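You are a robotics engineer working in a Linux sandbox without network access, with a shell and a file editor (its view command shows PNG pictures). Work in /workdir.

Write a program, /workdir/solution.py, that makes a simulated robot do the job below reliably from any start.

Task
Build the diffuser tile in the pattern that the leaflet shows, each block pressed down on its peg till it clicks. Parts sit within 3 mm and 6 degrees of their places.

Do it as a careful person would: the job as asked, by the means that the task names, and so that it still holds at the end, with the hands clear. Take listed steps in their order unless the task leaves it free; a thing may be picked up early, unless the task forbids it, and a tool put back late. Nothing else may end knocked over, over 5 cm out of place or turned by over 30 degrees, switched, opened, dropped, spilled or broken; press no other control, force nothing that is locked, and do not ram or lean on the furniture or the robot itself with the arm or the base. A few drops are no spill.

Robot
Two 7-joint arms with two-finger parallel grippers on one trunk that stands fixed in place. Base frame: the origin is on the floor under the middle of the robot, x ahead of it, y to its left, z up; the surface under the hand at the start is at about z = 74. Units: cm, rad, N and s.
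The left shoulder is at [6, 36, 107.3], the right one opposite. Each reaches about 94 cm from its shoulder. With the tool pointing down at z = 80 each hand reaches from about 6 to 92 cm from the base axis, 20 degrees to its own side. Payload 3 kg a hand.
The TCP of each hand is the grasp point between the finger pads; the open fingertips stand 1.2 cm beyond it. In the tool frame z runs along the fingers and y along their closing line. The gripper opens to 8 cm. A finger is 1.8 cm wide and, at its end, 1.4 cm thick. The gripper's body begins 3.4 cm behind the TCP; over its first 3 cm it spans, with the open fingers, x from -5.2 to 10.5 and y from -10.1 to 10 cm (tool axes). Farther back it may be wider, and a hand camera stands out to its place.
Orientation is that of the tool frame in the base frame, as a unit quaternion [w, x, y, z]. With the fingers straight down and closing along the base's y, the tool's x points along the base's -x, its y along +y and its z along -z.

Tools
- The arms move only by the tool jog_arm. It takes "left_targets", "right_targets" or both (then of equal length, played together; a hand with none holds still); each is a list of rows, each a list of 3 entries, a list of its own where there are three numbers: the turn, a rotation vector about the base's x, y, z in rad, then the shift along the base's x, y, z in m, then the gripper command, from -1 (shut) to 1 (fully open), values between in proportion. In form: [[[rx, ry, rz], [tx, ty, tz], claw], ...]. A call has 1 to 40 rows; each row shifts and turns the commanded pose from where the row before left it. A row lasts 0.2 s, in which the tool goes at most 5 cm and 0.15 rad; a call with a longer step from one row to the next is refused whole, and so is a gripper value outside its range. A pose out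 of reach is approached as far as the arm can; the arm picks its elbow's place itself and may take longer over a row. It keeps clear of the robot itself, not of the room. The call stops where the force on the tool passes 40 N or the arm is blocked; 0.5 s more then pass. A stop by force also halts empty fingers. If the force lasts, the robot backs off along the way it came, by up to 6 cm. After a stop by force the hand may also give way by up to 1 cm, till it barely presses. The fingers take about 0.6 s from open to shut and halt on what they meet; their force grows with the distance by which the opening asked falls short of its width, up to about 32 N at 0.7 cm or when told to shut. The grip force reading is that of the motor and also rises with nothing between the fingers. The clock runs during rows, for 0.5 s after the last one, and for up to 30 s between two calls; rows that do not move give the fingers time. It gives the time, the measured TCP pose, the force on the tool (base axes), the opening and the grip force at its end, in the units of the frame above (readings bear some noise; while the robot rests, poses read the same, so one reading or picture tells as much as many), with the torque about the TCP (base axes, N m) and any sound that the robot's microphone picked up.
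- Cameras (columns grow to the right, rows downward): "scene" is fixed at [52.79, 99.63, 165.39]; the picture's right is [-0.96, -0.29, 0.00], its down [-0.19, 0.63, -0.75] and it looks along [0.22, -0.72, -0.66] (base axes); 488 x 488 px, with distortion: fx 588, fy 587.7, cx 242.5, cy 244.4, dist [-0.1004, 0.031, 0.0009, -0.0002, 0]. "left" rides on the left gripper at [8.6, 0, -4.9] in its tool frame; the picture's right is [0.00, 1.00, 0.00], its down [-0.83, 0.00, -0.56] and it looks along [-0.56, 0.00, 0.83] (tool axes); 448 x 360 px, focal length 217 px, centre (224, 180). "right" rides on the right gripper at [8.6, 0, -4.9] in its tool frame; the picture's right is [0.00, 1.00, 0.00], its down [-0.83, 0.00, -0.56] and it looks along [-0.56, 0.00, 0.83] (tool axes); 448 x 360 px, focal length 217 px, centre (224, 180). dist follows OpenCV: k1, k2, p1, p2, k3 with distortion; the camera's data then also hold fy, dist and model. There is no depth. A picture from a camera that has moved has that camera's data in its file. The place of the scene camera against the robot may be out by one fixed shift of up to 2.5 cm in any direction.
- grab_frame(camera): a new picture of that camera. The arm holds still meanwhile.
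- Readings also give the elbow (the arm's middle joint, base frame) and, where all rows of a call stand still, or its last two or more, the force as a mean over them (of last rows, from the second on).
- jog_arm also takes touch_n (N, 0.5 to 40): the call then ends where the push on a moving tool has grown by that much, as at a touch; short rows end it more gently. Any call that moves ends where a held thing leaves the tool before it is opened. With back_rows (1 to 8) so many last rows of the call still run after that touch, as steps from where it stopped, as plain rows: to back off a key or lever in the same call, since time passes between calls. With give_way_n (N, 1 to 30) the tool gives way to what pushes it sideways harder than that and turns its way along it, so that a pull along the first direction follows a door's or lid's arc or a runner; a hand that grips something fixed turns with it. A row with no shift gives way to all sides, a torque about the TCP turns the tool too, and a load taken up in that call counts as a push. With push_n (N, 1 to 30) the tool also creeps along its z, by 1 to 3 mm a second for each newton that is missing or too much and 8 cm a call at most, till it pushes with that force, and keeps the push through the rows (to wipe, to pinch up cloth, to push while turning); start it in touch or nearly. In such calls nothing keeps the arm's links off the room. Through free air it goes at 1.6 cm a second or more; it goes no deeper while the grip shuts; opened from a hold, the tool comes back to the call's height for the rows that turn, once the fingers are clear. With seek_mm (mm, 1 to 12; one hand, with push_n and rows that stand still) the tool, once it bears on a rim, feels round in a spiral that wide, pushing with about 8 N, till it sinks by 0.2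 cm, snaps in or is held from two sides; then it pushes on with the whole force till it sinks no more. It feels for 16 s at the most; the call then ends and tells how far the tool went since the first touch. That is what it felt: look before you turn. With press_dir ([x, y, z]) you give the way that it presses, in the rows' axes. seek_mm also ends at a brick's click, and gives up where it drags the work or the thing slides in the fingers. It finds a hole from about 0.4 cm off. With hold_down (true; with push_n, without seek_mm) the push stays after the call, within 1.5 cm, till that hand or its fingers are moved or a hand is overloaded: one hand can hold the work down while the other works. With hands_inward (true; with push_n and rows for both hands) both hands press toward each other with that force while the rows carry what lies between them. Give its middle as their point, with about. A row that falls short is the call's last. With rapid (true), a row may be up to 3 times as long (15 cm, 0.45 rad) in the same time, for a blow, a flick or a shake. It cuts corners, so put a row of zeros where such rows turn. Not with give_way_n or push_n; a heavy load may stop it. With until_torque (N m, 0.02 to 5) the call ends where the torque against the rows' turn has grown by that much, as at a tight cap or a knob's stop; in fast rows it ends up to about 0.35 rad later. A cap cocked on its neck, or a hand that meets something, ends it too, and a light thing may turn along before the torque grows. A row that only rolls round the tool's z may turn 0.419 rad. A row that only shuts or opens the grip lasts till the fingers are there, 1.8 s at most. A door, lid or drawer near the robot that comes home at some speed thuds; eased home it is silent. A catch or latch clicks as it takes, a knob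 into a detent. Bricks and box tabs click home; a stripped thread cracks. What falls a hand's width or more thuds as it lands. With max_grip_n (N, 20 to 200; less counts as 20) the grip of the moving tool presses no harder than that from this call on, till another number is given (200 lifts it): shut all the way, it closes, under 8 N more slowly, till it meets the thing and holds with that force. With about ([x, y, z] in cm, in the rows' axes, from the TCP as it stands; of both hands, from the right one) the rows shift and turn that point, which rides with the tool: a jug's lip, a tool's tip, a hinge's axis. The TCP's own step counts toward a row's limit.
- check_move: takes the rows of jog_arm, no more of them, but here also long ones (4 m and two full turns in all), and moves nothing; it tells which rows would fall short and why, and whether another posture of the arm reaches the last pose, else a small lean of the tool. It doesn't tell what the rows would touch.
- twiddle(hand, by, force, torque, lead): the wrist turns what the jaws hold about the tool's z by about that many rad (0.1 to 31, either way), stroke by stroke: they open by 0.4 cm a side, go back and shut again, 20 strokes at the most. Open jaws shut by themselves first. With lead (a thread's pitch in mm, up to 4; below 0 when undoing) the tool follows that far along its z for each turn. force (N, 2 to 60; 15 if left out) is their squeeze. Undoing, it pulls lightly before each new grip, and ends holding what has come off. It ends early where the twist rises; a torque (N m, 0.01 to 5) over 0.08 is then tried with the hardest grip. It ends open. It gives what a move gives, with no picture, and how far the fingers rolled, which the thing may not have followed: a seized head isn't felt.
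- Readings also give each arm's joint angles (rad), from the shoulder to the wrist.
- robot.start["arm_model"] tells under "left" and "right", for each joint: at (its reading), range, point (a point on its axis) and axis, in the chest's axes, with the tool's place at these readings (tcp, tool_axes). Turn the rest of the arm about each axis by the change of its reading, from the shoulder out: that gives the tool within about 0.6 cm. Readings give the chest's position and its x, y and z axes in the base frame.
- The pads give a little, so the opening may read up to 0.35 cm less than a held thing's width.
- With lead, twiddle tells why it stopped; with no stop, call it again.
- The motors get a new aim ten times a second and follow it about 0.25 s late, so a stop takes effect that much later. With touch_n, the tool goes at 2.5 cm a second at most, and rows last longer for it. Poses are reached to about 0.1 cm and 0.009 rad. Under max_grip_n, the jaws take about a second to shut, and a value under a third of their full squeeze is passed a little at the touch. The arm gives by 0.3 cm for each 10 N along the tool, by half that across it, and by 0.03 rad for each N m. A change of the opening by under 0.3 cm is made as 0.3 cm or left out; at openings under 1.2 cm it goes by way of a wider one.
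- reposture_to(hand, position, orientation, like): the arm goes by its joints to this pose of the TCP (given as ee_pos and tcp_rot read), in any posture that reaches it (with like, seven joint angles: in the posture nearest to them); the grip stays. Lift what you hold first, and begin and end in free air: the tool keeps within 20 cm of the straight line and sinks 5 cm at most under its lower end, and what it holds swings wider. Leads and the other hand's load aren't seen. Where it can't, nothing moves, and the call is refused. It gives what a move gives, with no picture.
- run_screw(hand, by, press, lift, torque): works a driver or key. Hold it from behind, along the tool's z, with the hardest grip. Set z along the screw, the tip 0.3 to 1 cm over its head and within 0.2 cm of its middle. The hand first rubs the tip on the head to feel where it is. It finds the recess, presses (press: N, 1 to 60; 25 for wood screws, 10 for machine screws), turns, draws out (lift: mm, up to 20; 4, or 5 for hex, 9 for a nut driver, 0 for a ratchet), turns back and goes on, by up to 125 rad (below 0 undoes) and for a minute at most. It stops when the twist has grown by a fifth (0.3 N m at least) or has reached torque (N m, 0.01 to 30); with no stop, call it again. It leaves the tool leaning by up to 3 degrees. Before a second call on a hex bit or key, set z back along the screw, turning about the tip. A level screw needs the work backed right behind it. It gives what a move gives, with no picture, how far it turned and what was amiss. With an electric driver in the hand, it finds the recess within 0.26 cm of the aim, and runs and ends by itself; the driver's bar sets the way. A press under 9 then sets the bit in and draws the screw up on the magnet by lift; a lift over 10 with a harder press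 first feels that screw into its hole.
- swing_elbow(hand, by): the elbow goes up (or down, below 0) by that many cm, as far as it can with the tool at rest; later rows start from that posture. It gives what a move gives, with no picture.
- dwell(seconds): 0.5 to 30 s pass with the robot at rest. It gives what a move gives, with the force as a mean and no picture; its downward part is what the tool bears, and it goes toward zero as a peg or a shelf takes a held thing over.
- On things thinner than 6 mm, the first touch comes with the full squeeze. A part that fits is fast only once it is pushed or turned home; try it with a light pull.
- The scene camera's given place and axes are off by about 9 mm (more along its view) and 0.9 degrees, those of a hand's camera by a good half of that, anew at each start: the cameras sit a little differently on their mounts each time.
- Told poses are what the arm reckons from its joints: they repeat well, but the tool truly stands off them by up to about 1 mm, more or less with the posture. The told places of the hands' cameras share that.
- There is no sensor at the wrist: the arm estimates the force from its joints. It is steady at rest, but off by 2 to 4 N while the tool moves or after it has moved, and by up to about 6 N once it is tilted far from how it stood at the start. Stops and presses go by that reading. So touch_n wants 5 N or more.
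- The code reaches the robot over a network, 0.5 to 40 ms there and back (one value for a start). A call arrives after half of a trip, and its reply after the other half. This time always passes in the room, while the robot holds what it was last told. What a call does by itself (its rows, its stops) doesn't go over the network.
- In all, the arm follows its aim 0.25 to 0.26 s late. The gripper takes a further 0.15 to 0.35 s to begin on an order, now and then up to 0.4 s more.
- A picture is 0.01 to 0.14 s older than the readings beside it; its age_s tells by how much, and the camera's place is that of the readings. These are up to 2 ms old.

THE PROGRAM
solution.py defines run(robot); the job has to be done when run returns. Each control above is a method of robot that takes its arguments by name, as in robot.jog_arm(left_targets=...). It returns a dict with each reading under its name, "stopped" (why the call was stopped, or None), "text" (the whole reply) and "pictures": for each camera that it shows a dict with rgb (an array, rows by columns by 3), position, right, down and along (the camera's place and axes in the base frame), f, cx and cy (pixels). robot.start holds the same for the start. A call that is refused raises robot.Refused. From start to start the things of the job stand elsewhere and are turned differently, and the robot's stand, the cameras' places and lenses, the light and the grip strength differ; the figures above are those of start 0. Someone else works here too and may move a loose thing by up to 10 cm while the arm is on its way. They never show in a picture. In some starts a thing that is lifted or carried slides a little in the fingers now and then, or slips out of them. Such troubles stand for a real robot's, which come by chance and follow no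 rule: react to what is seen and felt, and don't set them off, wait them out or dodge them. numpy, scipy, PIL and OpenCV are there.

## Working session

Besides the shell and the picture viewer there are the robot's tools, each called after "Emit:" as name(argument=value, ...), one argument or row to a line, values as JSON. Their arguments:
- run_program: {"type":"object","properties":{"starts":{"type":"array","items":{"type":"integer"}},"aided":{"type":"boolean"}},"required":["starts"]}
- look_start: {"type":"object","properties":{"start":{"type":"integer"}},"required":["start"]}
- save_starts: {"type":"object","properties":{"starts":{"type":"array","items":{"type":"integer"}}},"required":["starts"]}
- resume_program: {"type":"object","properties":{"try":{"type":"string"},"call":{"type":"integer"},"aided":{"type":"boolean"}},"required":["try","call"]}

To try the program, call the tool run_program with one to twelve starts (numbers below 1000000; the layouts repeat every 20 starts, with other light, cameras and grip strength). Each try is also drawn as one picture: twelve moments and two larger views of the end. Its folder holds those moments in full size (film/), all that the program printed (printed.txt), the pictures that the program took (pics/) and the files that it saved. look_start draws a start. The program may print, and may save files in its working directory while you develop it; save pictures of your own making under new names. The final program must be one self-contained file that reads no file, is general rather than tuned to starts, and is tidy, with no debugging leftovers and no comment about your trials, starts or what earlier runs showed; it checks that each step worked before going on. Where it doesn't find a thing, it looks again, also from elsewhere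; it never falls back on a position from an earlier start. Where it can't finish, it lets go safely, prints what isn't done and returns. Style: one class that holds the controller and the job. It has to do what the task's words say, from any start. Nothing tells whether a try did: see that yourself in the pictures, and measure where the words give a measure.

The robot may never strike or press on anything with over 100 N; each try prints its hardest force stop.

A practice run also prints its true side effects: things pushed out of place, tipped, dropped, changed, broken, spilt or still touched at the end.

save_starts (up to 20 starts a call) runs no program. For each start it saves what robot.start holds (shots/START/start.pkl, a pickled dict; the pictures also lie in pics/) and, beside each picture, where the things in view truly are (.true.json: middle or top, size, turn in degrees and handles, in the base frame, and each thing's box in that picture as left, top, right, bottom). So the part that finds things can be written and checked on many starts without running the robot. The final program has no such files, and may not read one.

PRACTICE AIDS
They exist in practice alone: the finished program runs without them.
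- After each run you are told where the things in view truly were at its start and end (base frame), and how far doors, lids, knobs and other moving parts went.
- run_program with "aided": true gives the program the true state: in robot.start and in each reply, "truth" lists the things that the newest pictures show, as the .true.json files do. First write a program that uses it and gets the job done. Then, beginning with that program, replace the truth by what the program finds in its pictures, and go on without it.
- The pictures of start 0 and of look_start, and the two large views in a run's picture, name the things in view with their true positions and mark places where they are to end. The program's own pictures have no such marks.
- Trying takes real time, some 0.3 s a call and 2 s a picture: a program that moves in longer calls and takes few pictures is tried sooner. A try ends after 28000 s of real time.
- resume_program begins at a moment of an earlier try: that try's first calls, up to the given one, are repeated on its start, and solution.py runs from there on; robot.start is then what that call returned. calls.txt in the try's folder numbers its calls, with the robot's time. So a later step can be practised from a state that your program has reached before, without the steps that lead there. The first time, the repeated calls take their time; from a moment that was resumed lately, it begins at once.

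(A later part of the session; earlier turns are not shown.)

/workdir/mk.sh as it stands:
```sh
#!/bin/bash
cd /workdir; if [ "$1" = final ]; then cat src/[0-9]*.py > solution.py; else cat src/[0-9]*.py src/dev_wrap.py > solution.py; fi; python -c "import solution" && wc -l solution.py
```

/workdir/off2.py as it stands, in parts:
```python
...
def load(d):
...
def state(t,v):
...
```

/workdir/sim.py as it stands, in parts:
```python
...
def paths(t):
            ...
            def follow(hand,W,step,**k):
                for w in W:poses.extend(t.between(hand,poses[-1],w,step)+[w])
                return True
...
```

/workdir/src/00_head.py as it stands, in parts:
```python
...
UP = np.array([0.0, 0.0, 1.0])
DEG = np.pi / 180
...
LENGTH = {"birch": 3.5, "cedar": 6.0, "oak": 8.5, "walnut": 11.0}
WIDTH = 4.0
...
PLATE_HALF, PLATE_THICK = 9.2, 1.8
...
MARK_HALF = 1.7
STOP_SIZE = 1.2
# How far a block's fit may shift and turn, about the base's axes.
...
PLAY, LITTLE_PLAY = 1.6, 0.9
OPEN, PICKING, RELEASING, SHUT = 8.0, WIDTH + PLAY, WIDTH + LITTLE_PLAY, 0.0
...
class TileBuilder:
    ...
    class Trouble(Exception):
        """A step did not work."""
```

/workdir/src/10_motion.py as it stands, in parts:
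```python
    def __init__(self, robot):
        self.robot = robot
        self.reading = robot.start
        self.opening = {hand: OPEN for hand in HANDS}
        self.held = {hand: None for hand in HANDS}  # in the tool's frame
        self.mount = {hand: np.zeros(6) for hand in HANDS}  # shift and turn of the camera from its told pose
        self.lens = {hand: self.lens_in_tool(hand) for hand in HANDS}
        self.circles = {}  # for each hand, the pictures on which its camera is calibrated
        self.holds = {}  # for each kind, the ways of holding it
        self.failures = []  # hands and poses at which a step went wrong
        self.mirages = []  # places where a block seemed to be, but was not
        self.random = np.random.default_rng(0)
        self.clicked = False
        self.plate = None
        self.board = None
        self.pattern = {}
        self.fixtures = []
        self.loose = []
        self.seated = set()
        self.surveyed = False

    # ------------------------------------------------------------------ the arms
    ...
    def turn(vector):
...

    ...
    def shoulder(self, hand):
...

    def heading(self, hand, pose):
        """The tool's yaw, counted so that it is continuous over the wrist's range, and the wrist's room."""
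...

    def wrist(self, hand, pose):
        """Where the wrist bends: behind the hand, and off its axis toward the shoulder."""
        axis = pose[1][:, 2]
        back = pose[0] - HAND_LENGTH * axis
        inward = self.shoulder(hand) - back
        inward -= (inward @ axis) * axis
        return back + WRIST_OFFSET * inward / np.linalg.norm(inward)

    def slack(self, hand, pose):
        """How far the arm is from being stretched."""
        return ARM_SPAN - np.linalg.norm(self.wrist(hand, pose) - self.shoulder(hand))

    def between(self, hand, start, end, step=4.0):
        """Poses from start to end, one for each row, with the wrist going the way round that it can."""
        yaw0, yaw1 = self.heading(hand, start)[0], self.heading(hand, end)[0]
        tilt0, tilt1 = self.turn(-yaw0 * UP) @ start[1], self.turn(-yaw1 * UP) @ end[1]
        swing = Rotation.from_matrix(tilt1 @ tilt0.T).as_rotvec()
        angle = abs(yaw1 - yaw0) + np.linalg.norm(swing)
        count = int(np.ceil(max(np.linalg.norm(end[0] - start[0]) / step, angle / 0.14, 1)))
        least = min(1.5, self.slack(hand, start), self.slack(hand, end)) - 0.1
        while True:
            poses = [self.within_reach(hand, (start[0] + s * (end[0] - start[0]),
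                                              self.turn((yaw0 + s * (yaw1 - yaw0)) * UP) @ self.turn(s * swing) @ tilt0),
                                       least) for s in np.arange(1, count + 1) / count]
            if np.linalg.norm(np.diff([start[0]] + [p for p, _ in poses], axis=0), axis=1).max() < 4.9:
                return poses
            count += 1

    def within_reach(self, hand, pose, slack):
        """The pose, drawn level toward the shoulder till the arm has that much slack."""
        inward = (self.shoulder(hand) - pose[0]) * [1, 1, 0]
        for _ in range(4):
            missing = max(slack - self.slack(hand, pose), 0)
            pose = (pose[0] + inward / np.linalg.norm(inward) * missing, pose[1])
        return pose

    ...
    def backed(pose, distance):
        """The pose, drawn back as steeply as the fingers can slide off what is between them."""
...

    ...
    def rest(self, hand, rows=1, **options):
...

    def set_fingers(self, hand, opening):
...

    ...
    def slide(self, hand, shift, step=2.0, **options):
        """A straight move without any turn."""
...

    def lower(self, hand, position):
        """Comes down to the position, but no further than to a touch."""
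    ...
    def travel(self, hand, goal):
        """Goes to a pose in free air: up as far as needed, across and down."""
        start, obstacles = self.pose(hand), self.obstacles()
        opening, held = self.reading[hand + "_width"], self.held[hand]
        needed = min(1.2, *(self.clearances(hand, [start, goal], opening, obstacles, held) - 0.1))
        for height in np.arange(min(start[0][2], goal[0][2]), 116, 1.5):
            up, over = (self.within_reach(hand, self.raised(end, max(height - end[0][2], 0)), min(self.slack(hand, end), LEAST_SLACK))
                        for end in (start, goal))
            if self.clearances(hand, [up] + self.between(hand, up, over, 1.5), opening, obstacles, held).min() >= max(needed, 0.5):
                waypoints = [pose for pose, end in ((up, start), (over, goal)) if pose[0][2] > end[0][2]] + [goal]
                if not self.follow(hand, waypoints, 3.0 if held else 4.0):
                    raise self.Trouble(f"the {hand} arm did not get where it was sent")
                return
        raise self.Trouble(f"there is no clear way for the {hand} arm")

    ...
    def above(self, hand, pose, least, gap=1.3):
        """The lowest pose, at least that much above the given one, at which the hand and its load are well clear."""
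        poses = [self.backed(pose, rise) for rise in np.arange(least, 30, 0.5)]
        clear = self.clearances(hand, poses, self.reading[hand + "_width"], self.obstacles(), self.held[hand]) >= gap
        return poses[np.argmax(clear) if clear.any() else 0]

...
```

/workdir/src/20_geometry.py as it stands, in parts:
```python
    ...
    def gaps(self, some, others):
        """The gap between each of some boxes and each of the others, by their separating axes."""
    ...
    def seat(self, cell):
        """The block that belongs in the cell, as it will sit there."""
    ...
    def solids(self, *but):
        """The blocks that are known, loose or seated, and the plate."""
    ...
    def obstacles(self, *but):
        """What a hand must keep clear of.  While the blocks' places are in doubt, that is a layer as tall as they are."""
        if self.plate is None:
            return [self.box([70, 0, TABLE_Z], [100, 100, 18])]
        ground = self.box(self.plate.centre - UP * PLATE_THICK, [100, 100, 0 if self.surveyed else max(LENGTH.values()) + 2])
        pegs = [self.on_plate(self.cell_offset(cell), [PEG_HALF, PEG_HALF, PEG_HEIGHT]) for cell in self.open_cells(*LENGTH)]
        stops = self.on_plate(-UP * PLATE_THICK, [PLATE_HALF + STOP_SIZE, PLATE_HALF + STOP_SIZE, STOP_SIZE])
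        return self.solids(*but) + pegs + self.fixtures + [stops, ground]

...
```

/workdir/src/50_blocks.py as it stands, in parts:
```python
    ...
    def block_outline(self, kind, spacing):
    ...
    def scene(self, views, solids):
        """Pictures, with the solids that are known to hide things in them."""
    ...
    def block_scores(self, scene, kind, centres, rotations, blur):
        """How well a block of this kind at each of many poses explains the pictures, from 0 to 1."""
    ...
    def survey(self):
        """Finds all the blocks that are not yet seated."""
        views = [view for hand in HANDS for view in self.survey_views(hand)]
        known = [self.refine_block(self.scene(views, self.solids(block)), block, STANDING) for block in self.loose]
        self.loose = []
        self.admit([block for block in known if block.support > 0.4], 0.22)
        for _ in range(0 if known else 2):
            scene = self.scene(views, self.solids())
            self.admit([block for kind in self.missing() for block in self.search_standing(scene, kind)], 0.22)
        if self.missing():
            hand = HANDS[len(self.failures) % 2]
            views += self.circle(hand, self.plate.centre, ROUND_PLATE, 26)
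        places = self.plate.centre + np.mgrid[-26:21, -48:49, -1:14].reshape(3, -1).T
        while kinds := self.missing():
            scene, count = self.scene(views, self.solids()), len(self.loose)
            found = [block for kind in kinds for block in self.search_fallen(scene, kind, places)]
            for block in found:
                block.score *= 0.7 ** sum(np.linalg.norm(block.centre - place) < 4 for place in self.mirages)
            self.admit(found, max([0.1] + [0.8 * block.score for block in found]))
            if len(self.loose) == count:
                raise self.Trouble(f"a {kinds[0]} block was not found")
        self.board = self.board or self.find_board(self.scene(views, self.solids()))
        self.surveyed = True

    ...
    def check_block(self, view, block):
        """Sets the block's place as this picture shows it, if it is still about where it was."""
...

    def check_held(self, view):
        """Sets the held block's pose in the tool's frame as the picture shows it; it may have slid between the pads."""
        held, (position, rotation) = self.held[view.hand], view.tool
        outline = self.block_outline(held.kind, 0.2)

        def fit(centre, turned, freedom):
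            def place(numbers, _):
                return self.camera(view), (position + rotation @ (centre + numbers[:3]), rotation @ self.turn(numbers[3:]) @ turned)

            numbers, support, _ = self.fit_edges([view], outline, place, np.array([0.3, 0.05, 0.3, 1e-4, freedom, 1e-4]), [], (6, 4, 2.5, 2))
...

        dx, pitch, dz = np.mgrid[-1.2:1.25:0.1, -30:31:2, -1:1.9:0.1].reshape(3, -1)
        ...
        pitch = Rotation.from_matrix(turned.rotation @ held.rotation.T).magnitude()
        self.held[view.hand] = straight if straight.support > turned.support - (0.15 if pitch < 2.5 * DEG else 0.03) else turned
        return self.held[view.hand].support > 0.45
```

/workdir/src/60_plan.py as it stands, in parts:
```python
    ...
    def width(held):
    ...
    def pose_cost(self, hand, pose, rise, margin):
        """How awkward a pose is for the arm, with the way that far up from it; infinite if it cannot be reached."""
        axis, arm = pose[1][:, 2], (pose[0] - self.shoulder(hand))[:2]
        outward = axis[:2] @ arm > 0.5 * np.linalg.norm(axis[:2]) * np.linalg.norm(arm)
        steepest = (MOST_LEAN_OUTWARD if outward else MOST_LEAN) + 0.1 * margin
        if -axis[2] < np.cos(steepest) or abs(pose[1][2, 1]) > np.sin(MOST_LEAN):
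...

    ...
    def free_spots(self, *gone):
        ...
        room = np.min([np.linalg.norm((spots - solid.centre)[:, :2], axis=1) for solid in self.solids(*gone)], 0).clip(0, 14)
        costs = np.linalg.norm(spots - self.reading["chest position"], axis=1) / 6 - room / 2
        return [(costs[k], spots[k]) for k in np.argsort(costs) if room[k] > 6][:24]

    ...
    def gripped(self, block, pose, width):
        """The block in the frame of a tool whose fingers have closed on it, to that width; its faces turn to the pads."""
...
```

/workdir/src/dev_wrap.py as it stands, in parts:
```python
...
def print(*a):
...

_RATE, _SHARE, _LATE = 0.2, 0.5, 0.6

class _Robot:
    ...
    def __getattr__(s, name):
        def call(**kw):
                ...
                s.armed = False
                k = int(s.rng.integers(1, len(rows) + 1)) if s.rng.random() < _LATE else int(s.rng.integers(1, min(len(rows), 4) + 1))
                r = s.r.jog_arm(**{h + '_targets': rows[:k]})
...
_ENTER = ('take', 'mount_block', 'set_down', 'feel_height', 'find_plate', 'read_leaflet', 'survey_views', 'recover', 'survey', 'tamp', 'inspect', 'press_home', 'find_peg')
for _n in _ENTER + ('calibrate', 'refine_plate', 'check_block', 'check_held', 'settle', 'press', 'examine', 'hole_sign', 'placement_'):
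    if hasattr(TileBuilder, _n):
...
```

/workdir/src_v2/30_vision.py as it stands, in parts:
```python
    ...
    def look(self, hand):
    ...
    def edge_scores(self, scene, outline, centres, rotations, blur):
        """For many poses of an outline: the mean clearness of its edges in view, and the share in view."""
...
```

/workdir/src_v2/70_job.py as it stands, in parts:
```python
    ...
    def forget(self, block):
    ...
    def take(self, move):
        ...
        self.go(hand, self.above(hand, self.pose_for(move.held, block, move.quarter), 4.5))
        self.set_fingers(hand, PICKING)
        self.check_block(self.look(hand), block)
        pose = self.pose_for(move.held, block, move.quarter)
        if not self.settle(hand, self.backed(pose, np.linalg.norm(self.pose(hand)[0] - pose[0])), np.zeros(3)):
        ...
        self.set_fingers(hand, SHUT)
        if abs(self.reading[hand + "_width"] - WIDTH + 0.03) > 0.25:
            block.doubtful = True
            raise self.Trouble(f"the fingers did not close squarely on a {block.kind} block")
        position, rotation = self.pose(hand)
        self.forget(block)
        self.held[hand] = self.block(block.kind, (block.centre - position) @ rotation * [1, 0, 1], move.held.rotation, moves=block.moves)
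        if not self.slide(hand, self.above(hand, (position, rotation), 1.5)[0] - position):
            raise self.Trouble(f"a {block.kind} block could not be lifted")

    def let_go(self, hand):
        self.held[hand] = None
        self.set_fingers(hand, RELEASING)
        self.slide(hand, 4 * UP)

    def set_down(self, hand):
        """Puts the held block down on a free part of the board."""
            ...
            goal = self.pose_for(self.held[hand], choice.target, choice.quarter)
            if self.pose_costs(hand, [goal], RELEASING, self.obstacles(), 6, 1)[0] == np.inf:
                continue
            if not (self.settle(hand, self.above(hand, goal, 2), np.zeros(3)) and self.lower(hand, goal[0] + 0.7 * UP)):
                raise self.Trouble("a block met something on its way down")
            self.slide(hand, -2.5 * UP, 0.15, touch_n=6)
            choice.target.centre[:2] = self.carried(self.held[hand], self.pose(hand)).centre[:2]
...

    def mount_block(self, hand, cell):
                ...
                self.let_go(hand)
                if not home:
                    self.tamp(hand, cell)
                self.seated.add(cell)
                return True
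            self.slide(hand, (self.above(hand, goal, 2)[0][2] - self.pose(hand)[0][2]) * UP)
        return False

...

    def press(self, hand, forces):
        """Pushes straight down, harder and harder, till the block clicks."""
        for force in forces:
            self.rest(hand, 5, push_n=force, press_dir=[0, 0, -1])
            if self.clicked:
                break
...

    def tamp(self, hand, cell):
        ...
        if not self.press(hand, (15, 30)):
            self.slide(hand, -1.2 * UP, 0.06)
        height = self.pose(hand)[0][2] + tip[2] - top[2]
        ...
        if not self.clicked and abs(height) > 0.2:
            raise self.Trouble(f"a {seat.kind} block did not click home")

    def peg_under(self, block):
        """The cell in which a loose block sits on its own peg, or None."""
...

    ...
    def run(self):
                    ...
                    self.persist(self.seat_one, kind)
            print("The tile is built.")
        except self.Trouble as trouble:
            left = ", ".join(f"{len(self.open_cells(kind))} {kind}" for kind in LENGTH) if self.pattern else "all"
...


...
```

View /workdir/v/a.png

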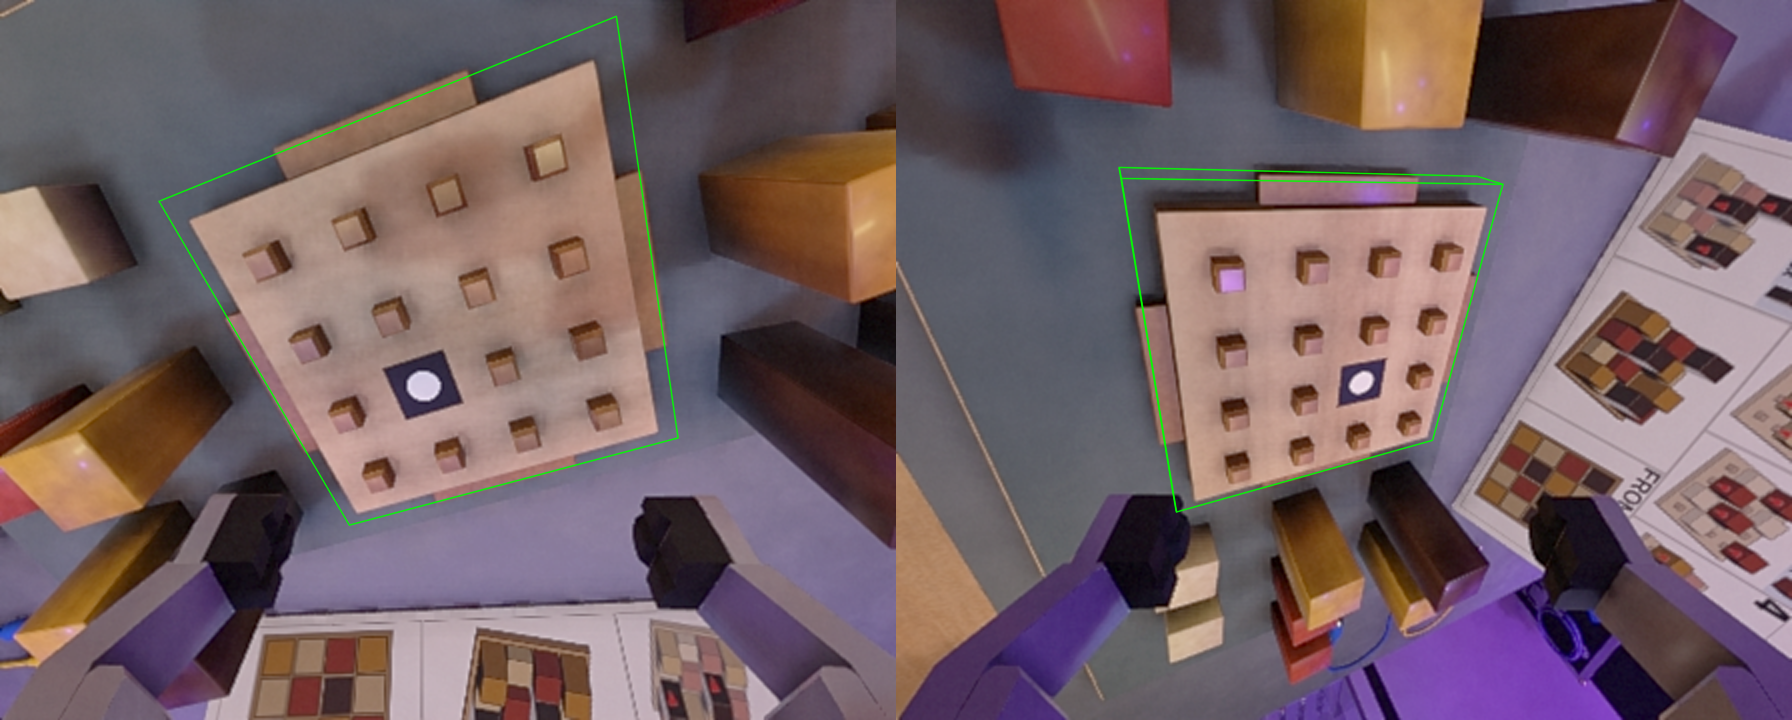

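```bash
cd /workdir && python - <<'E'
import re,glob,numpy as np
np.set_printoptions(precision=2,suppress=True)
R=[]
for f in glob.glob('runs/011_*/trace.txt'):
    for l in open(f):
        m=re.search(r" ([lr]) 5r \{'push_n': (20|30), 'press_dir': \[0, 0, -1\]\} \[([^\]]*)\] F \[([^\]]*)\] w ([\d.]+)",l)
        if m:
            p=np.array(m[3].split(),float);F=np.array(m[4].split(),float);a=np.array([6,36 if m[1]=='l' else -36])-p[:2];d=np.linalg.norm(a);a/=d
            R.append((d,F[:2]@a/F[2],F[:2]@[-a[1],a[0]]/F[2]*(1 if m[1]=='l' else -1),float(m[5])<1,F[2],p[2],'snap' in l,int(m[2])))
R=np.array(R)
for tamp in (0,1):
    for lo,hi in ((60,70),(70,75),(75,80),(80,90)):
        r=R[(R[:,3]==tamp)&(R[:,0]>=lo)&(R[:,0]<hi)]
        if len(r):print(tamp,lo,len(r),r[:,1:3].mean(0),r[:,1:3].std(0),r[:,4].mean().round(1),r[:,6].mean().round(2))
E
```

```text
0 60 20 [ 0.26 -0.03] [0.09 0.08] 19.3 0.75
0 70 33 [ 0.26 -0.01] [0.14 0.11] 19.2 0.79
0 75 19 [ 0.3  -0.01] [0.14 0.14] 19.4 0.58
0 80 23 [ 0.24 -0.06] [0.26 0.1 ] 18.9 0.74
1 60 5 [ 0.36 -0.07] [0.1  0.03] 29.6 1.0
1 70 7 [ 0.33 -0.04] [0.08 0.04] 30.3 1.0
1 75 5 [ 0.28 -0.01] [0.07 0.05] 30.0 0.8
1 80 10 [ 0.35 -0.01] [0.08 0.04] 30.0 1.0
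```

```bash
cd /workdir && python - <<'E'
def sub(p,*pairs):
    s=open(p).read()
    for a,b in pairs:
        assert a in s,(p,a)
        s=s.replace(a,b)
    open(p,'w').write(s)
sub('src/00_head.py',("STOP_SIZE = 1.2","STOP_WIDTH, STOP_HEIGHT = 1.7, 1.0"))
sub('src/20_geometry.py',("[PLATE_HALF + STOP_SIZE, PLATE_HALF + STOP_SIZE, STOP_SIZE]","[PLATE_HALF + STOP_WIDTH, PLATE_HALF + STOP_WIDTH, STOP_HEIGHT]"))
s=open('src/10_motion.py').read()
a=s.index("    def between(");b=s.index("    def within_reach(")
s=s[:a]+'''    def between(self, hand, start, end, step, fine=1):
        """Poses from start to end, that many for each row; the wrist goes the way round that it can, and begins first."""
        yaw0, yaw1 = self.heading(hand, start)[0], self.heading(hand, end)[0]
        tilt0, tilt1 = self.turn(-yaw0 * UP) @ start[1], self.turn(-yaw1 * UP) @ end[1]
        swing = Rotation.from_matrix(tilt1 @ tilt0.T).as_rotvec()
        shifts = int(np.linalg.norm(end[0] - start[0]) / step) + 1
        count = max(int((abs(yaw1 - yaw0) + np.linalg.norm(swing)) / 0.14) + 1, shifts)
        least = min(1.5, self.slack(hand, start), self.slack(hand, end)) - 0.1
        while True:
            poses = []
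            for share in np.arange(1, count * fine + 1) / (count * fine):
                position = end[0] + (start[0] - end[0]) * min((1 - share) * count / shifts, 1)
                rotation = self.turn((yaw0 + share * (yaw1 - yaw0)) * UP) @ self.turn(share * swing) @ tilt0
                poses.append(self.within_reach(hand, (position, rotation), least))
            if np.linalg.norm(np.diff([start[0]] + [pose[0] for pose in poses[fine - 1::fine]], axis=0), axis=1).max() < 4.9:
                return poses
            count, shifts = count + 1, shifts + 1

'''+s[b:]
open('src/10_motion.py','w').write(s)
sub('src/10_motion.py',
("        needed = min(1.2,","        step = 3.0 if held else 4.0\n        needed = min(1.2,"),
("self.between(hand, up, over, 1.5)","self.between(hand, up, over, step, 3)"),
("waypoints, 3.0 if held else 4.0)","waypoints, step)"),
("poses = [self.backed(pose, rise) for rise in np.arange(least, 30, 0.5)]","poses = [(self.raised if self.held[hand] else self.backed)(pose, rise) for rise in np.arange(least, 30, 0.5)]"),
("        self.seated = set()\n","        self.seated = set()\n        self.silent = set()  # cells whose block is down, but was not heard to click\n"),
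("    def slack(self","    def inward(self, hand, position):\n        \"\"\"The level direction from there to the hand's shoulder.\"\"\"\n        way = (self.shoulder(hand) - position) * [1, 1, 0]\n        return way / np.linalg.norm(way)\n\n    def slack(self"),
("""        inward = (self.shoulder(hand) - pose[0]) * [1, 1, 0]
        for _ in range(4):
            missing = max(slack - self.slack(hand, pose), 0)
            pose = (pose[0] + inward / np.linalg.norm(inward) * missing, pose[1])
""","""        for _ in range(4):
            pose = (pose[0] + self.inward(hand, pose[0]) * max(slack - self.slack(hand, pose), 0), pose[1])
"""))
sub('src/60_plan.py',
("""        axis, arm = pose[1][:, 2], (pose[0] - self.shoulder(hand))[:2]
        outward = axis[:2] @ arm > 0.5 * np.linalg.norm(axis[:2]) * np.linalg.norm(arm)
""","""        axis = pose[1][:, 2]
        outward = -axis @ self.inward(hand, pose[0]) > 0.5 * np.linalg.norm(axis[:2])
"""),
("""        costs = np.linalg.norm(spots - self.reading["chest position"], axis=1) / 6 - room / 2
""","""        edge = (self.board.half - abs((spots - self.board.centre) @ self.board.rotation))[:, :2].min(1).clip(0, 9)
        costs = np.linalg.norm(spots - self.reading["chest position"], axis=1) / 6 - room / 2 - edge / 2
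"""),("if room[k] > 6][:24]","if room[k] > 6][:40]"))
sub('src/70_job.py',
("""        self.set_fingers(hand, PICKING)
        self.check_block(self.look(hand), block)
""","""        self.set_fingers(hand, move.opening)
        view = self.look(hand)
        self.check_block(view, block)
        self.check_others(view, block)
"""),
("""        if abs(self.reading[hand + "_width"] - WIDTH + 0.03) > 0.25:
            block.doubtful = True
            raise self.Trouble(f"the fingers did not close squarely on a {block.kind} block")
        position, rotation = self.pose(hand)
        self.forget(block)
        self.held[hand] = self.block(block.kind, (block.centre - position) @ rotation * [1, 0, 1], move.held.rotation, moves=block.moves)
        if not self.slide(hand, self.above(hand, (position, rotation), 1.5)[0] - position):
""","""        width, position = self.reading[hand + "_width"], self.pose(hand)[0]
        if width < WIDTH - 0.8 or move.cell and abs(width - WIDTH + 0.03) > 0.25:
            block.doubtful = True
            raise self.Trouble(f"the fingers did not close squarely on a {block.kind} block")
        self.forget(block)
        self.held[hand] = self.gripped(block, (position, pose[1]), width)
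        if not self.slide(hand, self.above(hand, self.pose(hand), 1.5)[0] - position):
"""),
("""        self.set_fingers(hand, RELEASING)
        self.slide(hand, 4 * UP)

    def set_down""","""        self.set_fingers(hand, self.reading[hand + "_width"] + LITTLE_PLAY)
        self.slide(hand, self.backed(self.pose(hand), 4)[0] - self.pose(hand)[0])

    def set_down"""),
("[goal], RELEASING, self.obstacles(), 6, 1)","[goal], self.width(self.held[hand]) + LITTLE_PLAY, self.obstacles(), 6, 1)"),
("self.lower(hand, goal[0] + 0.7 * UP)):","self.lower(hand, goal[0] + 1.2 * UP)):"),
("self.slide(hand, -2.5 * UP, 0.15, touch_n=6)","self.slide(hand, -3 * UP, 0.15, touch_n=6)"),
('''        """Pushes straight down, harder and harder, till the block clicks."""
        for force in forces:
            self.rest(hand, 5, push_n=force, press_dir=[0, 0, -1])
''','''        """Pushes down, harder and harder, till the block clicks."""
        for force in forces:
            self.rest(hand, 5, push_n=force, press_dir=self.downward(hand).tolist())
'''),
("    def press(self",'''    def downward(self, hand):
        """The way to press for a straight push: a little inward, as the arm gives outward under load."""
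        way = 0.14 * self.inward(hand, self.pose(hand)[0]) - UP
        return way / np.linalg.norm(way)

    def press(self'''),
("self.slide(hand, -1.2 * UP, 0.06)","self.slide(hand, 1.2 * self.downward(hand), 0.06)"),
("""            raise self.Trouble(f"a {seat.kind} block did not click home")
""","""            raise self.Trouble(f"a {seat.kind} block did not click home")
        return self.clicked
"""),
("""                if not home:
                    self.tamp(hand, cell)
                self.seated.add(cell)
""","""                self.finish(hand, cell, home)
"""),
("""        self.tamp(hand, cell)
        self.forget(block)
        self.seated.add(cell)
""","""        self.finish(hand, cell, False)
        self.forget(block)
"""),
("    def peg_under(",'''    def finish(self, hand, cell, home):
        """Counts the cell as done, once its block is pressed home."""
        if not (home or self.tamp(hand, cell) or self.tamp(hand, cell)):
            self.silent.add(cell)
        self.seated.add(cell)

    def peg_under('''),
("""            print("The tile is built.")
""","""            print("The tile is built." + (f"  No click was heard from {len(self.silent)} of its blocks." if self.silent else ""))
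"""))
sub('src/50_blocks.py',
("""        self.held[view.hand] = straight if straight.support > turned.support - (0.15 if pitch < 2.5 * DEG else 0.03) else turned
        return self.held[view.hand].support > 0.45
""","""        best = straight if straight.support > turned.support - (0.15 if pitch < 2.5 * DEG else 0.03) else turned
        if best.support > 0.45:
            self.held[view.hand] = best
        return best.support > 0.45
"""),
("    def check_held(",'''    def check_others(self, view, target):
        """Checks that the other loose blocks in plain view are still in their places."""
        for block in self.loose:
            pass

    def check_held('''))
E
cat > t22.py <<'E'
from off2 import *
R=[]
for d in sorted(glob.glob('runs/011_*')):
    t,V=load(d);import re
    ids=[int(x) for x in re.findall(r'check_block <view (\d+)>',open(d+'/trace.txt').read())]
    for i in ids:
        v=V[i];state(t,v)
        for b in t.loose:
            sc=t.scene([v],t.solids(b));e,sh=t.edge_scores(sc,t.block_outline(b.kind,1.1),b.centre[None],b.rotation[None],2)
            if sh[0]>.4:
                s=t.block_scores(sc,b.kind,b.centre[None],b.rotation[None],3)[0]
                g=t.block(b.kind,b.centre+t.turn(np.random.rand()*6.3*UP)@[6,0,0],b.rotation);s2=np.nan
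                if t.gaps([g],t.solids()).min()>0:
                    sc=t.scene([v],t.solids())
                    if t.edge_scores(sc,t.block_outline(b.kind,1.1),g.centre[None],g.rotation[None],2)[1][0]>.4:s2=t.block_scores(sc,b.kind,g.centre[None],g.rotation[None],3)[0]
                R.append((list(LENGTH).index(b.kind),s,s2,sh[0],int(d[-2:]),i))
R=np.array(R)
for k in range(4):
    r=R[R[:,0]==k];print(k,len(r),np.sort(r[:,1])[:8],np.median(r[:,1]).round(2),np.nanpercentile(r[:,2],[50,75,90]))
print(R[np.argsort(R[:,1])[:10]])
E
timeout 580 python t22.py
```

```text
0 73 [0.17 0.17 0.18 0.19 0.19 0.19 0.19 0.19] 0.28 [0.   0.   0.01]
1 111 [0.17 0.18 0.19 0.2  0.21 0.22 0.22 0.3 ] 0.45 [0.   0.   0.01]
2 139 [0.07 0.09 0.1  0.11 0.11 0.11 0.11 0.12] 0.38 [0.   0.02 0.05]
3 58 [0.28 0.34 0.34 0.35 0.35 0.35 0.35 0.36] 0.46 [0.01 0.02 0.08]
[[  2.     0.07   0.     0.44  20.    37.  ]
 [  2.     0.09    nan   0.46  24.    97.  ]
 [  2.     0.1     nan   0.44  22.    80.  ]
 [  2.     0.11   0.     0.48  21.    86.  ]
 [  2.     0.11    nan   0.42  20.    39.  ]
 [  2.     0.11    nan   0.42  27.    59.  ]
 [  2.     0.11    nan   0.63  22.   175.  ]
 [  2.     0.12   0.     0.42  23.    59.  ]
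 [  2.     0.12    nan   0.4   26.   102.  ]
 [  2.     0.13    nan   0.46  26.   100.  ]]
```

```bash
cd /workdir && python - <<'E'
def sub(p,*pairs):
    s=open(p).read()
    for a,b in pairs:
        assert a in s,(p,a)
        s=s.replace(a,b)
    open(p,'w').write(s)
sub('src/50_blocks.py',("""    def check_others(self, view, target):
        \"\"\"Checks that the other loose blocks in plain view are still in their places.\"\"\"
        for block in self.loose:
            pass
""","""    def check_others(self, view):
        \"\"\"Checks that the loose blocks in plain view are still in their places.\"\"\"
        for block in self.loose:
            scene, pose = self.scene([view], self.solids(block)), (block.centre[None], block.rotation[None])
            if self.edge_scores(scene, self.block_outline(block.kind, 1.1), *pose, 2)[1][0] > 0.4 and not self.misled(block):
                if self.block_scores(scene, block.kind, *pose, 3)[0] < 0.035:
                    self.mirages.append(block.centre)
                    raise self.Trouble(f"a {block.kind} block nearby is no longer where it was")

    def misled(self, block):
        \"\"\"How often a block was wrongly taken to be about where this one is.\"\"\"
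        return sum(np.linalg.norm(block.centre - place) < 4 for place in self.mirages)
"""),("0.7 ** sum(np.linalg.norm(block.centre - place) < 4 for place in self.mirages)","0.7 ** self.misled(block)"))
sub('src/70_job.py',("self.check_others(view, block)","self.check_others(view)"))
sub('src/dev_wrap.py',("_RATE, _SHARE, _LATE = 0.2, 0.5, 0.6","_RATE, _SHARE, _LATE = 0.25, 1.0, 0.9"),("'hole_sign', 'placement_'","'plan_rescue'"),
("k = int(s.rng.integers(1, len(rows) + 1)) if","k = int(s.rng.integers(max(len(rows) - 9, 1), len(rows) + 1)) if"))
E
sed -i 's/t.between(hand,poses\[-1\],w,step)/t.between(hand,poses[-1],w,step)/' sim.py; export OMP_NUM_THREADS=1 OPENBLAS_NUM_THREADS=1; timeout 100 python sim.py; (timeout 450 python t19.py 0 2 > o0 & timeout 450 python t19.py 1 2 > o1; wait); cat o0 o1; ./mk.sh
```

```text
rows 273 over plate 92
birch 97 2.554734706878662
cedar 115 3.9531893730163574
oak 81 2.850177049636841
walnut 49 2.3298888206481934
BAD1 cedar [90.04  6.19 77.59] [ 0.92  0.38 -0.  ] 7
BAD0 oak [90.6  12.35 77.59] [0.13 0.99 0.  ] 8
BAD1 oak [77.19  7.   80.37] [-0.04 -0.97  0.25] 11
BAD0 walnut [89.75 14.17 77.59] [ 0.8  -0.59 -0.  ] 13
[('1', 96), ('2', 41), ('3', 3), ('4', 1), ('BAD0', 2), ('BAD1', 2)]
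BAD1 oak [91.4  18.1  77.59] [-0.4   0.92  0.  ] 8
[('0', 2), ('1', 89), ('2', 42), ('3', 7), ('BAD1', 1)]
1648 solution.py
```

```bash
cd /workdir && ls && cat mk.sh && wc -l src/*.py && cat src/00_head.py src/10_motion.py
```

```text
bad.pkl
bad0.pkl
bad1.pkl
drops.pkl
fit0.py
lib0.py
mk.sh
mont.py
o0
o1
off.py
off2.py
pics
runs
shots
show.py
sim.py
solution.py
src
src_v1
src_v2
start0
t1.py
t10.py
t11.py
t12.py
t13.py
t14.py
t15.py
t16.py
t17.py
t18.py
t19.py
t2.py
t20.py
t21.py
t22.py
t3.py
t4.py
t5.py
t6.py
t7.py
t8.py
t9.py
trace.txt
v
worse0.pkl
worse1.pkl
#!/bin/bash
cd /workdir; if [ "$1" = final ]; then cat src/[0-9]*.py > solution.py; else cat src/[0-9]*.py src/dev_wrap.py > solution.py; fi; python -c "import solution" && wc -l solution.py
   59 src/00_head.py
  189 src/10_motion.py
  136 src/20_geometry.py
  177 src/30_vision.py
  127 src/40_plate.py
   80 src/45_leaflet.py
  257 src/50_blocks.py
  223 src/60_plan.py
  262 src/70_job.py
   35 src/dev_collect.py
  138 src/dev_wrap.py
 1683 total
"""Builds the diffuser tile that the leaflet shows, with two arms and their hand cameras.

Lengths are in cm, forces in N, angles in rad.  A pose is a pair (position, rotation matrix).
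"""
import itertools
from types import SimpleNamespace as Record

import cv2
import numpy as np
from scipy.optimize import least_squares, linear_sum_assignment
from scipy.spatial.transform import Rotation

HANDS = ("left", "right")
SIDE = {"left": 1, "right": -1}
UP = np.array([0.0, 0.0, 1.0])
DEG = np.pi / 180

# The kit.  The kinds stand in the order of the leaflet's steps.
LENGTH = {"birch": 3.5, "cedar": 6.0, "oak": 8.5, "walnut": 11.0}
WIDTH = 4.0
PITCH = 4.3
PLATE_HALF, PLATE_THICK = 9.2, 1.8
PEG_HALF, PEG_TIP_HALF, PEG_SHOULDER, PEG_HEIGHT = 0.7, 0.5, 1.1, 1.4
MARK_HALF = 1.7
STOP_WIDTH, STOP_HEIGHT = 1.7, 1.0
# How far a block's fit may shift and turn, about the base's axes.
STANDING, FALLEN = (0.5, 0.5, 0.1, 0.002, 0.002, 0.15), (0.5, 0.5, 0.5, 0.15, 0.15, 0.15)
CELLS = list(itertools.product(range(4), repeat=2))

# Usual colours, as the mean and spread of log(red / green), log(green / blue) and log(red).
COLOURS = {
    "birch": ((0.19, 0.07, 5.0), (0.10, 0.13, 0.5)), "cedar": ((1.0, 0.05, 4.6), (0.20, 0.17, 0.6)),
    "oak": ((0.44, 0.65, 4.8), (0.12, 0.30, 0.6)), "walnut": ((0.52, -0.08, 3.7), (0.20, 0.28, 0.55)),
    "board": ((-0.02, -0.19, 4.1), (0.11, 0.11, 0.4)), "table": ((0.11, -0.33, 4.7), (0.07, 0.10, 0.25)),
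}
# The leaflet's inks in the same terms, against its paper.
INKS = {"birch": (0.15, 0.27, -0.29), "cedar": (0.89, 0.08, -0.61), "oak": (0.37, 0.78, -0.39), "walnut": (0.3, -0.06, -1.35)}

# The robot.
TABLE_Z = 74.0
ARM_SPAN, WRIST_OFFSET, HAND_LENGTH = 71.9, 8.8, 20.7
TOOL_DOWN = np.diag([-1.0, 1.0, -1.0])
FINGER_TIP = 1.2
PLAY, LITTLE_PLAY = 1.6, 0.9
OPEN, PICKING, RELEASING, SHUT = 8.0, WIDTH + PLAY, WIDTH + LITTLE_PLAY, 0.0
LEAST_GAP, LEAST_SLACK = 0.25, 0.9
MOST_LEAN, MOST_LEAN_OUTWARD = 41 * DEG, 57 * DEG

# Yaw (from the way that the arm points), lean and roll of the left hand, in degrees, for looking at a thing.
ROUND_PLATE = ((0, 20, 0), (0, -10, 0), (65, 0, -20), (-65, 0, 25), (-120, -10, 20), (-170, -25, 0))
ROUND_BLOCK = ((100, 8, 0), (50, 14, 0), (0, 14, 0), (-55, 14, 0), (-110, 8, 0), (-175, 0, 0))


class TileBuilder:
    """The controller and the job."""

    class Trouble(Exception):
        """A step did not work."""

    def __init__(self, robot):
        self.robot = robot
        self.reading = robot.start
        self.opening = {hand: OPEN for hand in HANDS}
        self.held = {hand: None for hand in HANDS}  # in the tool's frame
        self.mount = {hand: np.zeros(6) for hand in HANDS}  # shift and turn of the camera from its told pose
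        self.lens = {hand: self.lens_in_tool(hand) for hand in HANDS}
        self.circles = {}  # for each hand, the pictures on which its camera is calibrated
        self.holds = {}  # for each kind, the ways of holding it
        self.failures = []  # hands and poses at which a step went wrong
        self.mirages = []  # places where a block seemed to be, but was not
        self.random = np.random.default_rng(0)
        self.clicked = False
        self.plate = None
        self.board = None
        self.pattern = {}
        self.fixtures = []
        self.loose = []
        self.seated = set()
        self.silent = set()  # cells whose block is down, but was not heard to click
        self.surveyed = False

    # ------------------------------------------------------------------ the arms

    def pose(self, hand):
        w, x, y, z = self.reading[hand + "_tcp_rot"]
        return np.array(self.reading[hand + "_ee_pos"], float), Rotation.from_quat([x, y, z, w]).as_matrix()

    @staticmethod
    def turn(vector):
        return Rotation.from_rotvec(vector).as_matrix()

    def attitude(self, yaw, lean=0.0, roll=0.0):
        return self.turn(yaw * UP) @ self.turn([roll, 0, 0]) @ self.turn([0, -lean, 0]) @ TOOL_DOWN

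    def shoulder(self, hand):
        return np.array(self.reading["chest position"]) + self.robot.start["arm_model"][hand]["point"][0]

    def heading(self, hand, pose):
        """The tool's yaw, counted so that it is continuous over the wrist's range, and the wrist's room."""
        arm = pose[0] - self.shoulder(hand)
        middle = np.arctan2(arm[1], arm[0]) - SIDE[hand] * 45 * DEG
        off = (np.arctan2(-pose[1][0, 1], pose[1][1, 1]) - middle + np.pi) % (2 * np.pi) - np.pi
        return middle + off, 164 * DEG - abs(off)

    def wrist(self, hand, pose):
        """Where the wrist bends: behind the hand, and off its axis toward the shoulder."""
        axis = pose[1][:, 2]
        back = pose[0] - HAND_LENGTH * axis
        inward = self.shoulder(hand) - back
        inward -= (inward @ axis) * axis
        return back + WRIST_OFFSET * inward / np.linalg.norm(inward)

    def inward(self, hand, position):
        """The level direction from there to the hand's shoulder."""
        way = (self.shoulder(hand) - position) * [1, 1, 0]
        return way / np.linalg.norm(way)

    def slack(self, hand, pose):
        """How far the arm is from being stretched."""
        return ARM_SPAN - np.linalg.norm(self.wrist(hand, pose) - self.shoulder(hand))

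    def between(self, hand, start, end, step, fine=1):
        """Poses from start to end, that many for each row; the wrist goes the way round that it can, and begins first."""
        yaw0, yaw1 = self.heading(hand, start)[0], self.heading(hand, end)[0]
        tilt0, tilt1 = self.turn(-yaw0 * UP) @ start[1], self.turn(-yaw1 * UP) @ end[1]
        swing = Rotation.from_matrix(tilt1 @ tilt0.T).as_rotvec()
        shifts = int(np.linalg.norm(end[0] - start[0]) / step) + 1
        count = max(int((abs(yaw1 - yaw0) + np.linalg.norm(swing)) / 0.14) + 1, shifts)
        least = min(1.5, self.slack(hand, start), self.slack(hand, end)) - 0.1
        while True:
            poses = []
            for share in np.arange(1, count * fine + 1) / (count * fine):
                position = end[0] + (start[0] - end[0]) * min((1 - share) * count / shifts, 1)
                rotation = self.turn((yaw0 + share * (yaw1 - yaw0)) * UP) @ self.turn(share * swing) @ tilt0
                poses.append(self.within_reach(hand, (position, rotation), least))
            if np.linalg.norm(np.diff([start[0]] + [pose[0] for pose in poses[fine - 1::fine]], axis=0), axis=1).max() < 4.9:
                return poses
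            count, shifts = count + 1, shifts + 1

    def within_reach(self, hand, pose, slack):
        """The pose, drawn level toward the shoulder till the arm has that much slack."""
        for _ in range(4):
            pose = (pose[0] + self.inward(hand, pose[0]) * max(slack - self.slack(hand, pose), 0), pose[1])
        return pose

    @staticmethod
    def raised(pose, rise):
        return pose[0] + rise * UP, pose[1]

    @staticmethod
    def backed(pose, distance):
        """The pose, drawn back as steeply as the fingers can slide off what is between them."""
        way = UP - pose[1][2, 1] * pose[1][:, 1]
        return pose[0] + distance * way / np.linalg.norm(way), pose[1]

    def jog(self, hand, rows, **options):
        """Runs rows of (turn, shift); tells whether they ran to their end."""
        claw = self.opening[hand] / 4 - 1
        targets = [[[float(a) for a in turn], [float(a) / 100 for a in shift], claw] for turn, shift in rows]
        self.reading = self.robot.jog_arm(**{hand + "_targets": targets}, **options)
        self.clicked |= any(line.startswith("heard") and ("snap" in line or "click" in line)
                            for line in self.reading["text"].splitlines())
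        if self.held[hand] and (self.reading[hand + "_width"] < WIDTH - 1 or "left the tool" in str(self.reading["stopped"])):
            self.held[hand] = None
            raise self.Trouble("a block slipped out of the fingers")
        return not self.reading["stopped"]

    def rest(self, hand, rows=1, **options):
        return self.jog(hand, [(np.zeros(3), np.zeros(3))] * rows, **options)

    def set_fingers(self, hand, opening):
        if opening != self.opening[hand]:
            self.opening[hand] = opening
            self.rest(hand)

    def follow(self, hand, waypoints, step=4.0, **options):
        """Goes by straight lines through the waypoints; tells whether the tool got to the last."""
        poses = [self.pose(hand)]
        for waypoint in waypoints:
            poses += self.between(hand, poses[-1], waypoint, step) + [waypoint]
        rows = [(Rotation.from_matrix(b[1] @ a[1].T).as_rotvec(), b[0] - a[0]) for a, b in zip(poses, poses[1:])]
        if not all(self.jog(hand, rows[first:first + 40], **options) for first in range(0, len(rows), 40)):
            return False
        position, rotation = self.pose(hand)
        return np.linalg.norm(position - poses[-1][0]) < 0.6 and Rotation.from_matrix(rotation @ poses[-1][1].T).magnitude() < 0.04

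    def slide(self, hand, shift, step=2.0, **options):
        """A straight move without any turn."""
        count = int(np.linalg.norm(shift) / step) + 1
        return self.jog(hand, [(np.zeros(3), shift / count)] * count, **options)

    def lower(self, hand, position):
        """Comes down to the position, but no further than to a touch."""
        return self.slide(hand, position - self.pose(hand)[0], 0.5, touch_n=8)

    def travel(self, hand, goal):
        """Goes to a pose in free air: up as far as needed, across and down."""
        start, obstacles = self.pose(hand), self.obstacles()
        opening, held = self.reading[hand + "_width"], self.held[hand]
        step = 3.0 if held else 4.0
        needed = min(1.2, *(self.clearances(hand, [start, goal], opening, obstacles, held) - 0.1))
        for height in np.arange(min(start[0][2], goal[0][2]), 116, 1.5):
            up, over = (self.within_reach(hand, self.raised(end, max(height - end[0][2], 0)), min(self.slack(hand, end), LEAST_SLACK))
                        for end in (start, goal))
            if self.clearances(hand, [up] + self.between(hand, up, over, step, 3), opening, obstacles, held).min() >= max(needed, 0.5):
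                waypoints = [pose for pose, end in ((up, start), (over, goal)) if pose[0][2] > end[0][2]] + [goal]
                if not self.follow(hand, waypoints, step):
                    raise self.Trouble(f"the {hand} arm did not get where it was sent")
                return
        raise self.Trouble(f"there is no clear way for the {hand} arm")

    def parking(self, hand):
        return self.shoulder(hand) + [38, SIDE[hand] * 11, 2], self.attitude(0)

    def park(self, hand):
        if np.linalg.norm(self.pose(hand)[0] - self.parking(hand)[0]) > 2:
            self.travel(hand, self.parking(hand))

    @staticmethod
    def other(hand):
        return HANDS[1 - HANDS.index(hand)]

    def go(self, hand, goal):
        """Travels to the goal with the other hand out of the way."""
        self.park(self.other(hand))
        self.travel(hand, goal)

    def above(self, hand, pose, least, gap=1.3):
        """The lowest pose, at least that much above the given one, at which the hand and its load are well clear."""
        poses = [(self.raised if self.held[hand] else self.backed)(pose, rise) for rise in np.arange(least, 30, 0.5)]
        clear = self.clearances(hand, poses, self.reading[hand + "_width"], self.obstacles(), self.held[hand]) >= gap
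        return poses[np.argmax(clear) if clear.any() else 0]

    def settle(self, hand, goal, point):
        """Corrects the tool's pose till it is level with the goal and the point (tool frame) is where it should be."""
        for _ in range(4):
            position, rotation = self.pose(hand)
            if Rotation.from_matrix(goal[1] @ rotation.T).magnitude() < 0.008:
                break
            self.follow(hand, [goal], 2.0)
        for _ in range(3):
            position, rotation = self.pose(hand)
            miss = goal[0] + goal[1] @ point - position - rotation @ point
            if np.linalg.norm(miss[:2]) < 0.08:
                break
            self.slide(hand, miss)
        return np.linalg.norm(miss[:2]) < 0.3
```

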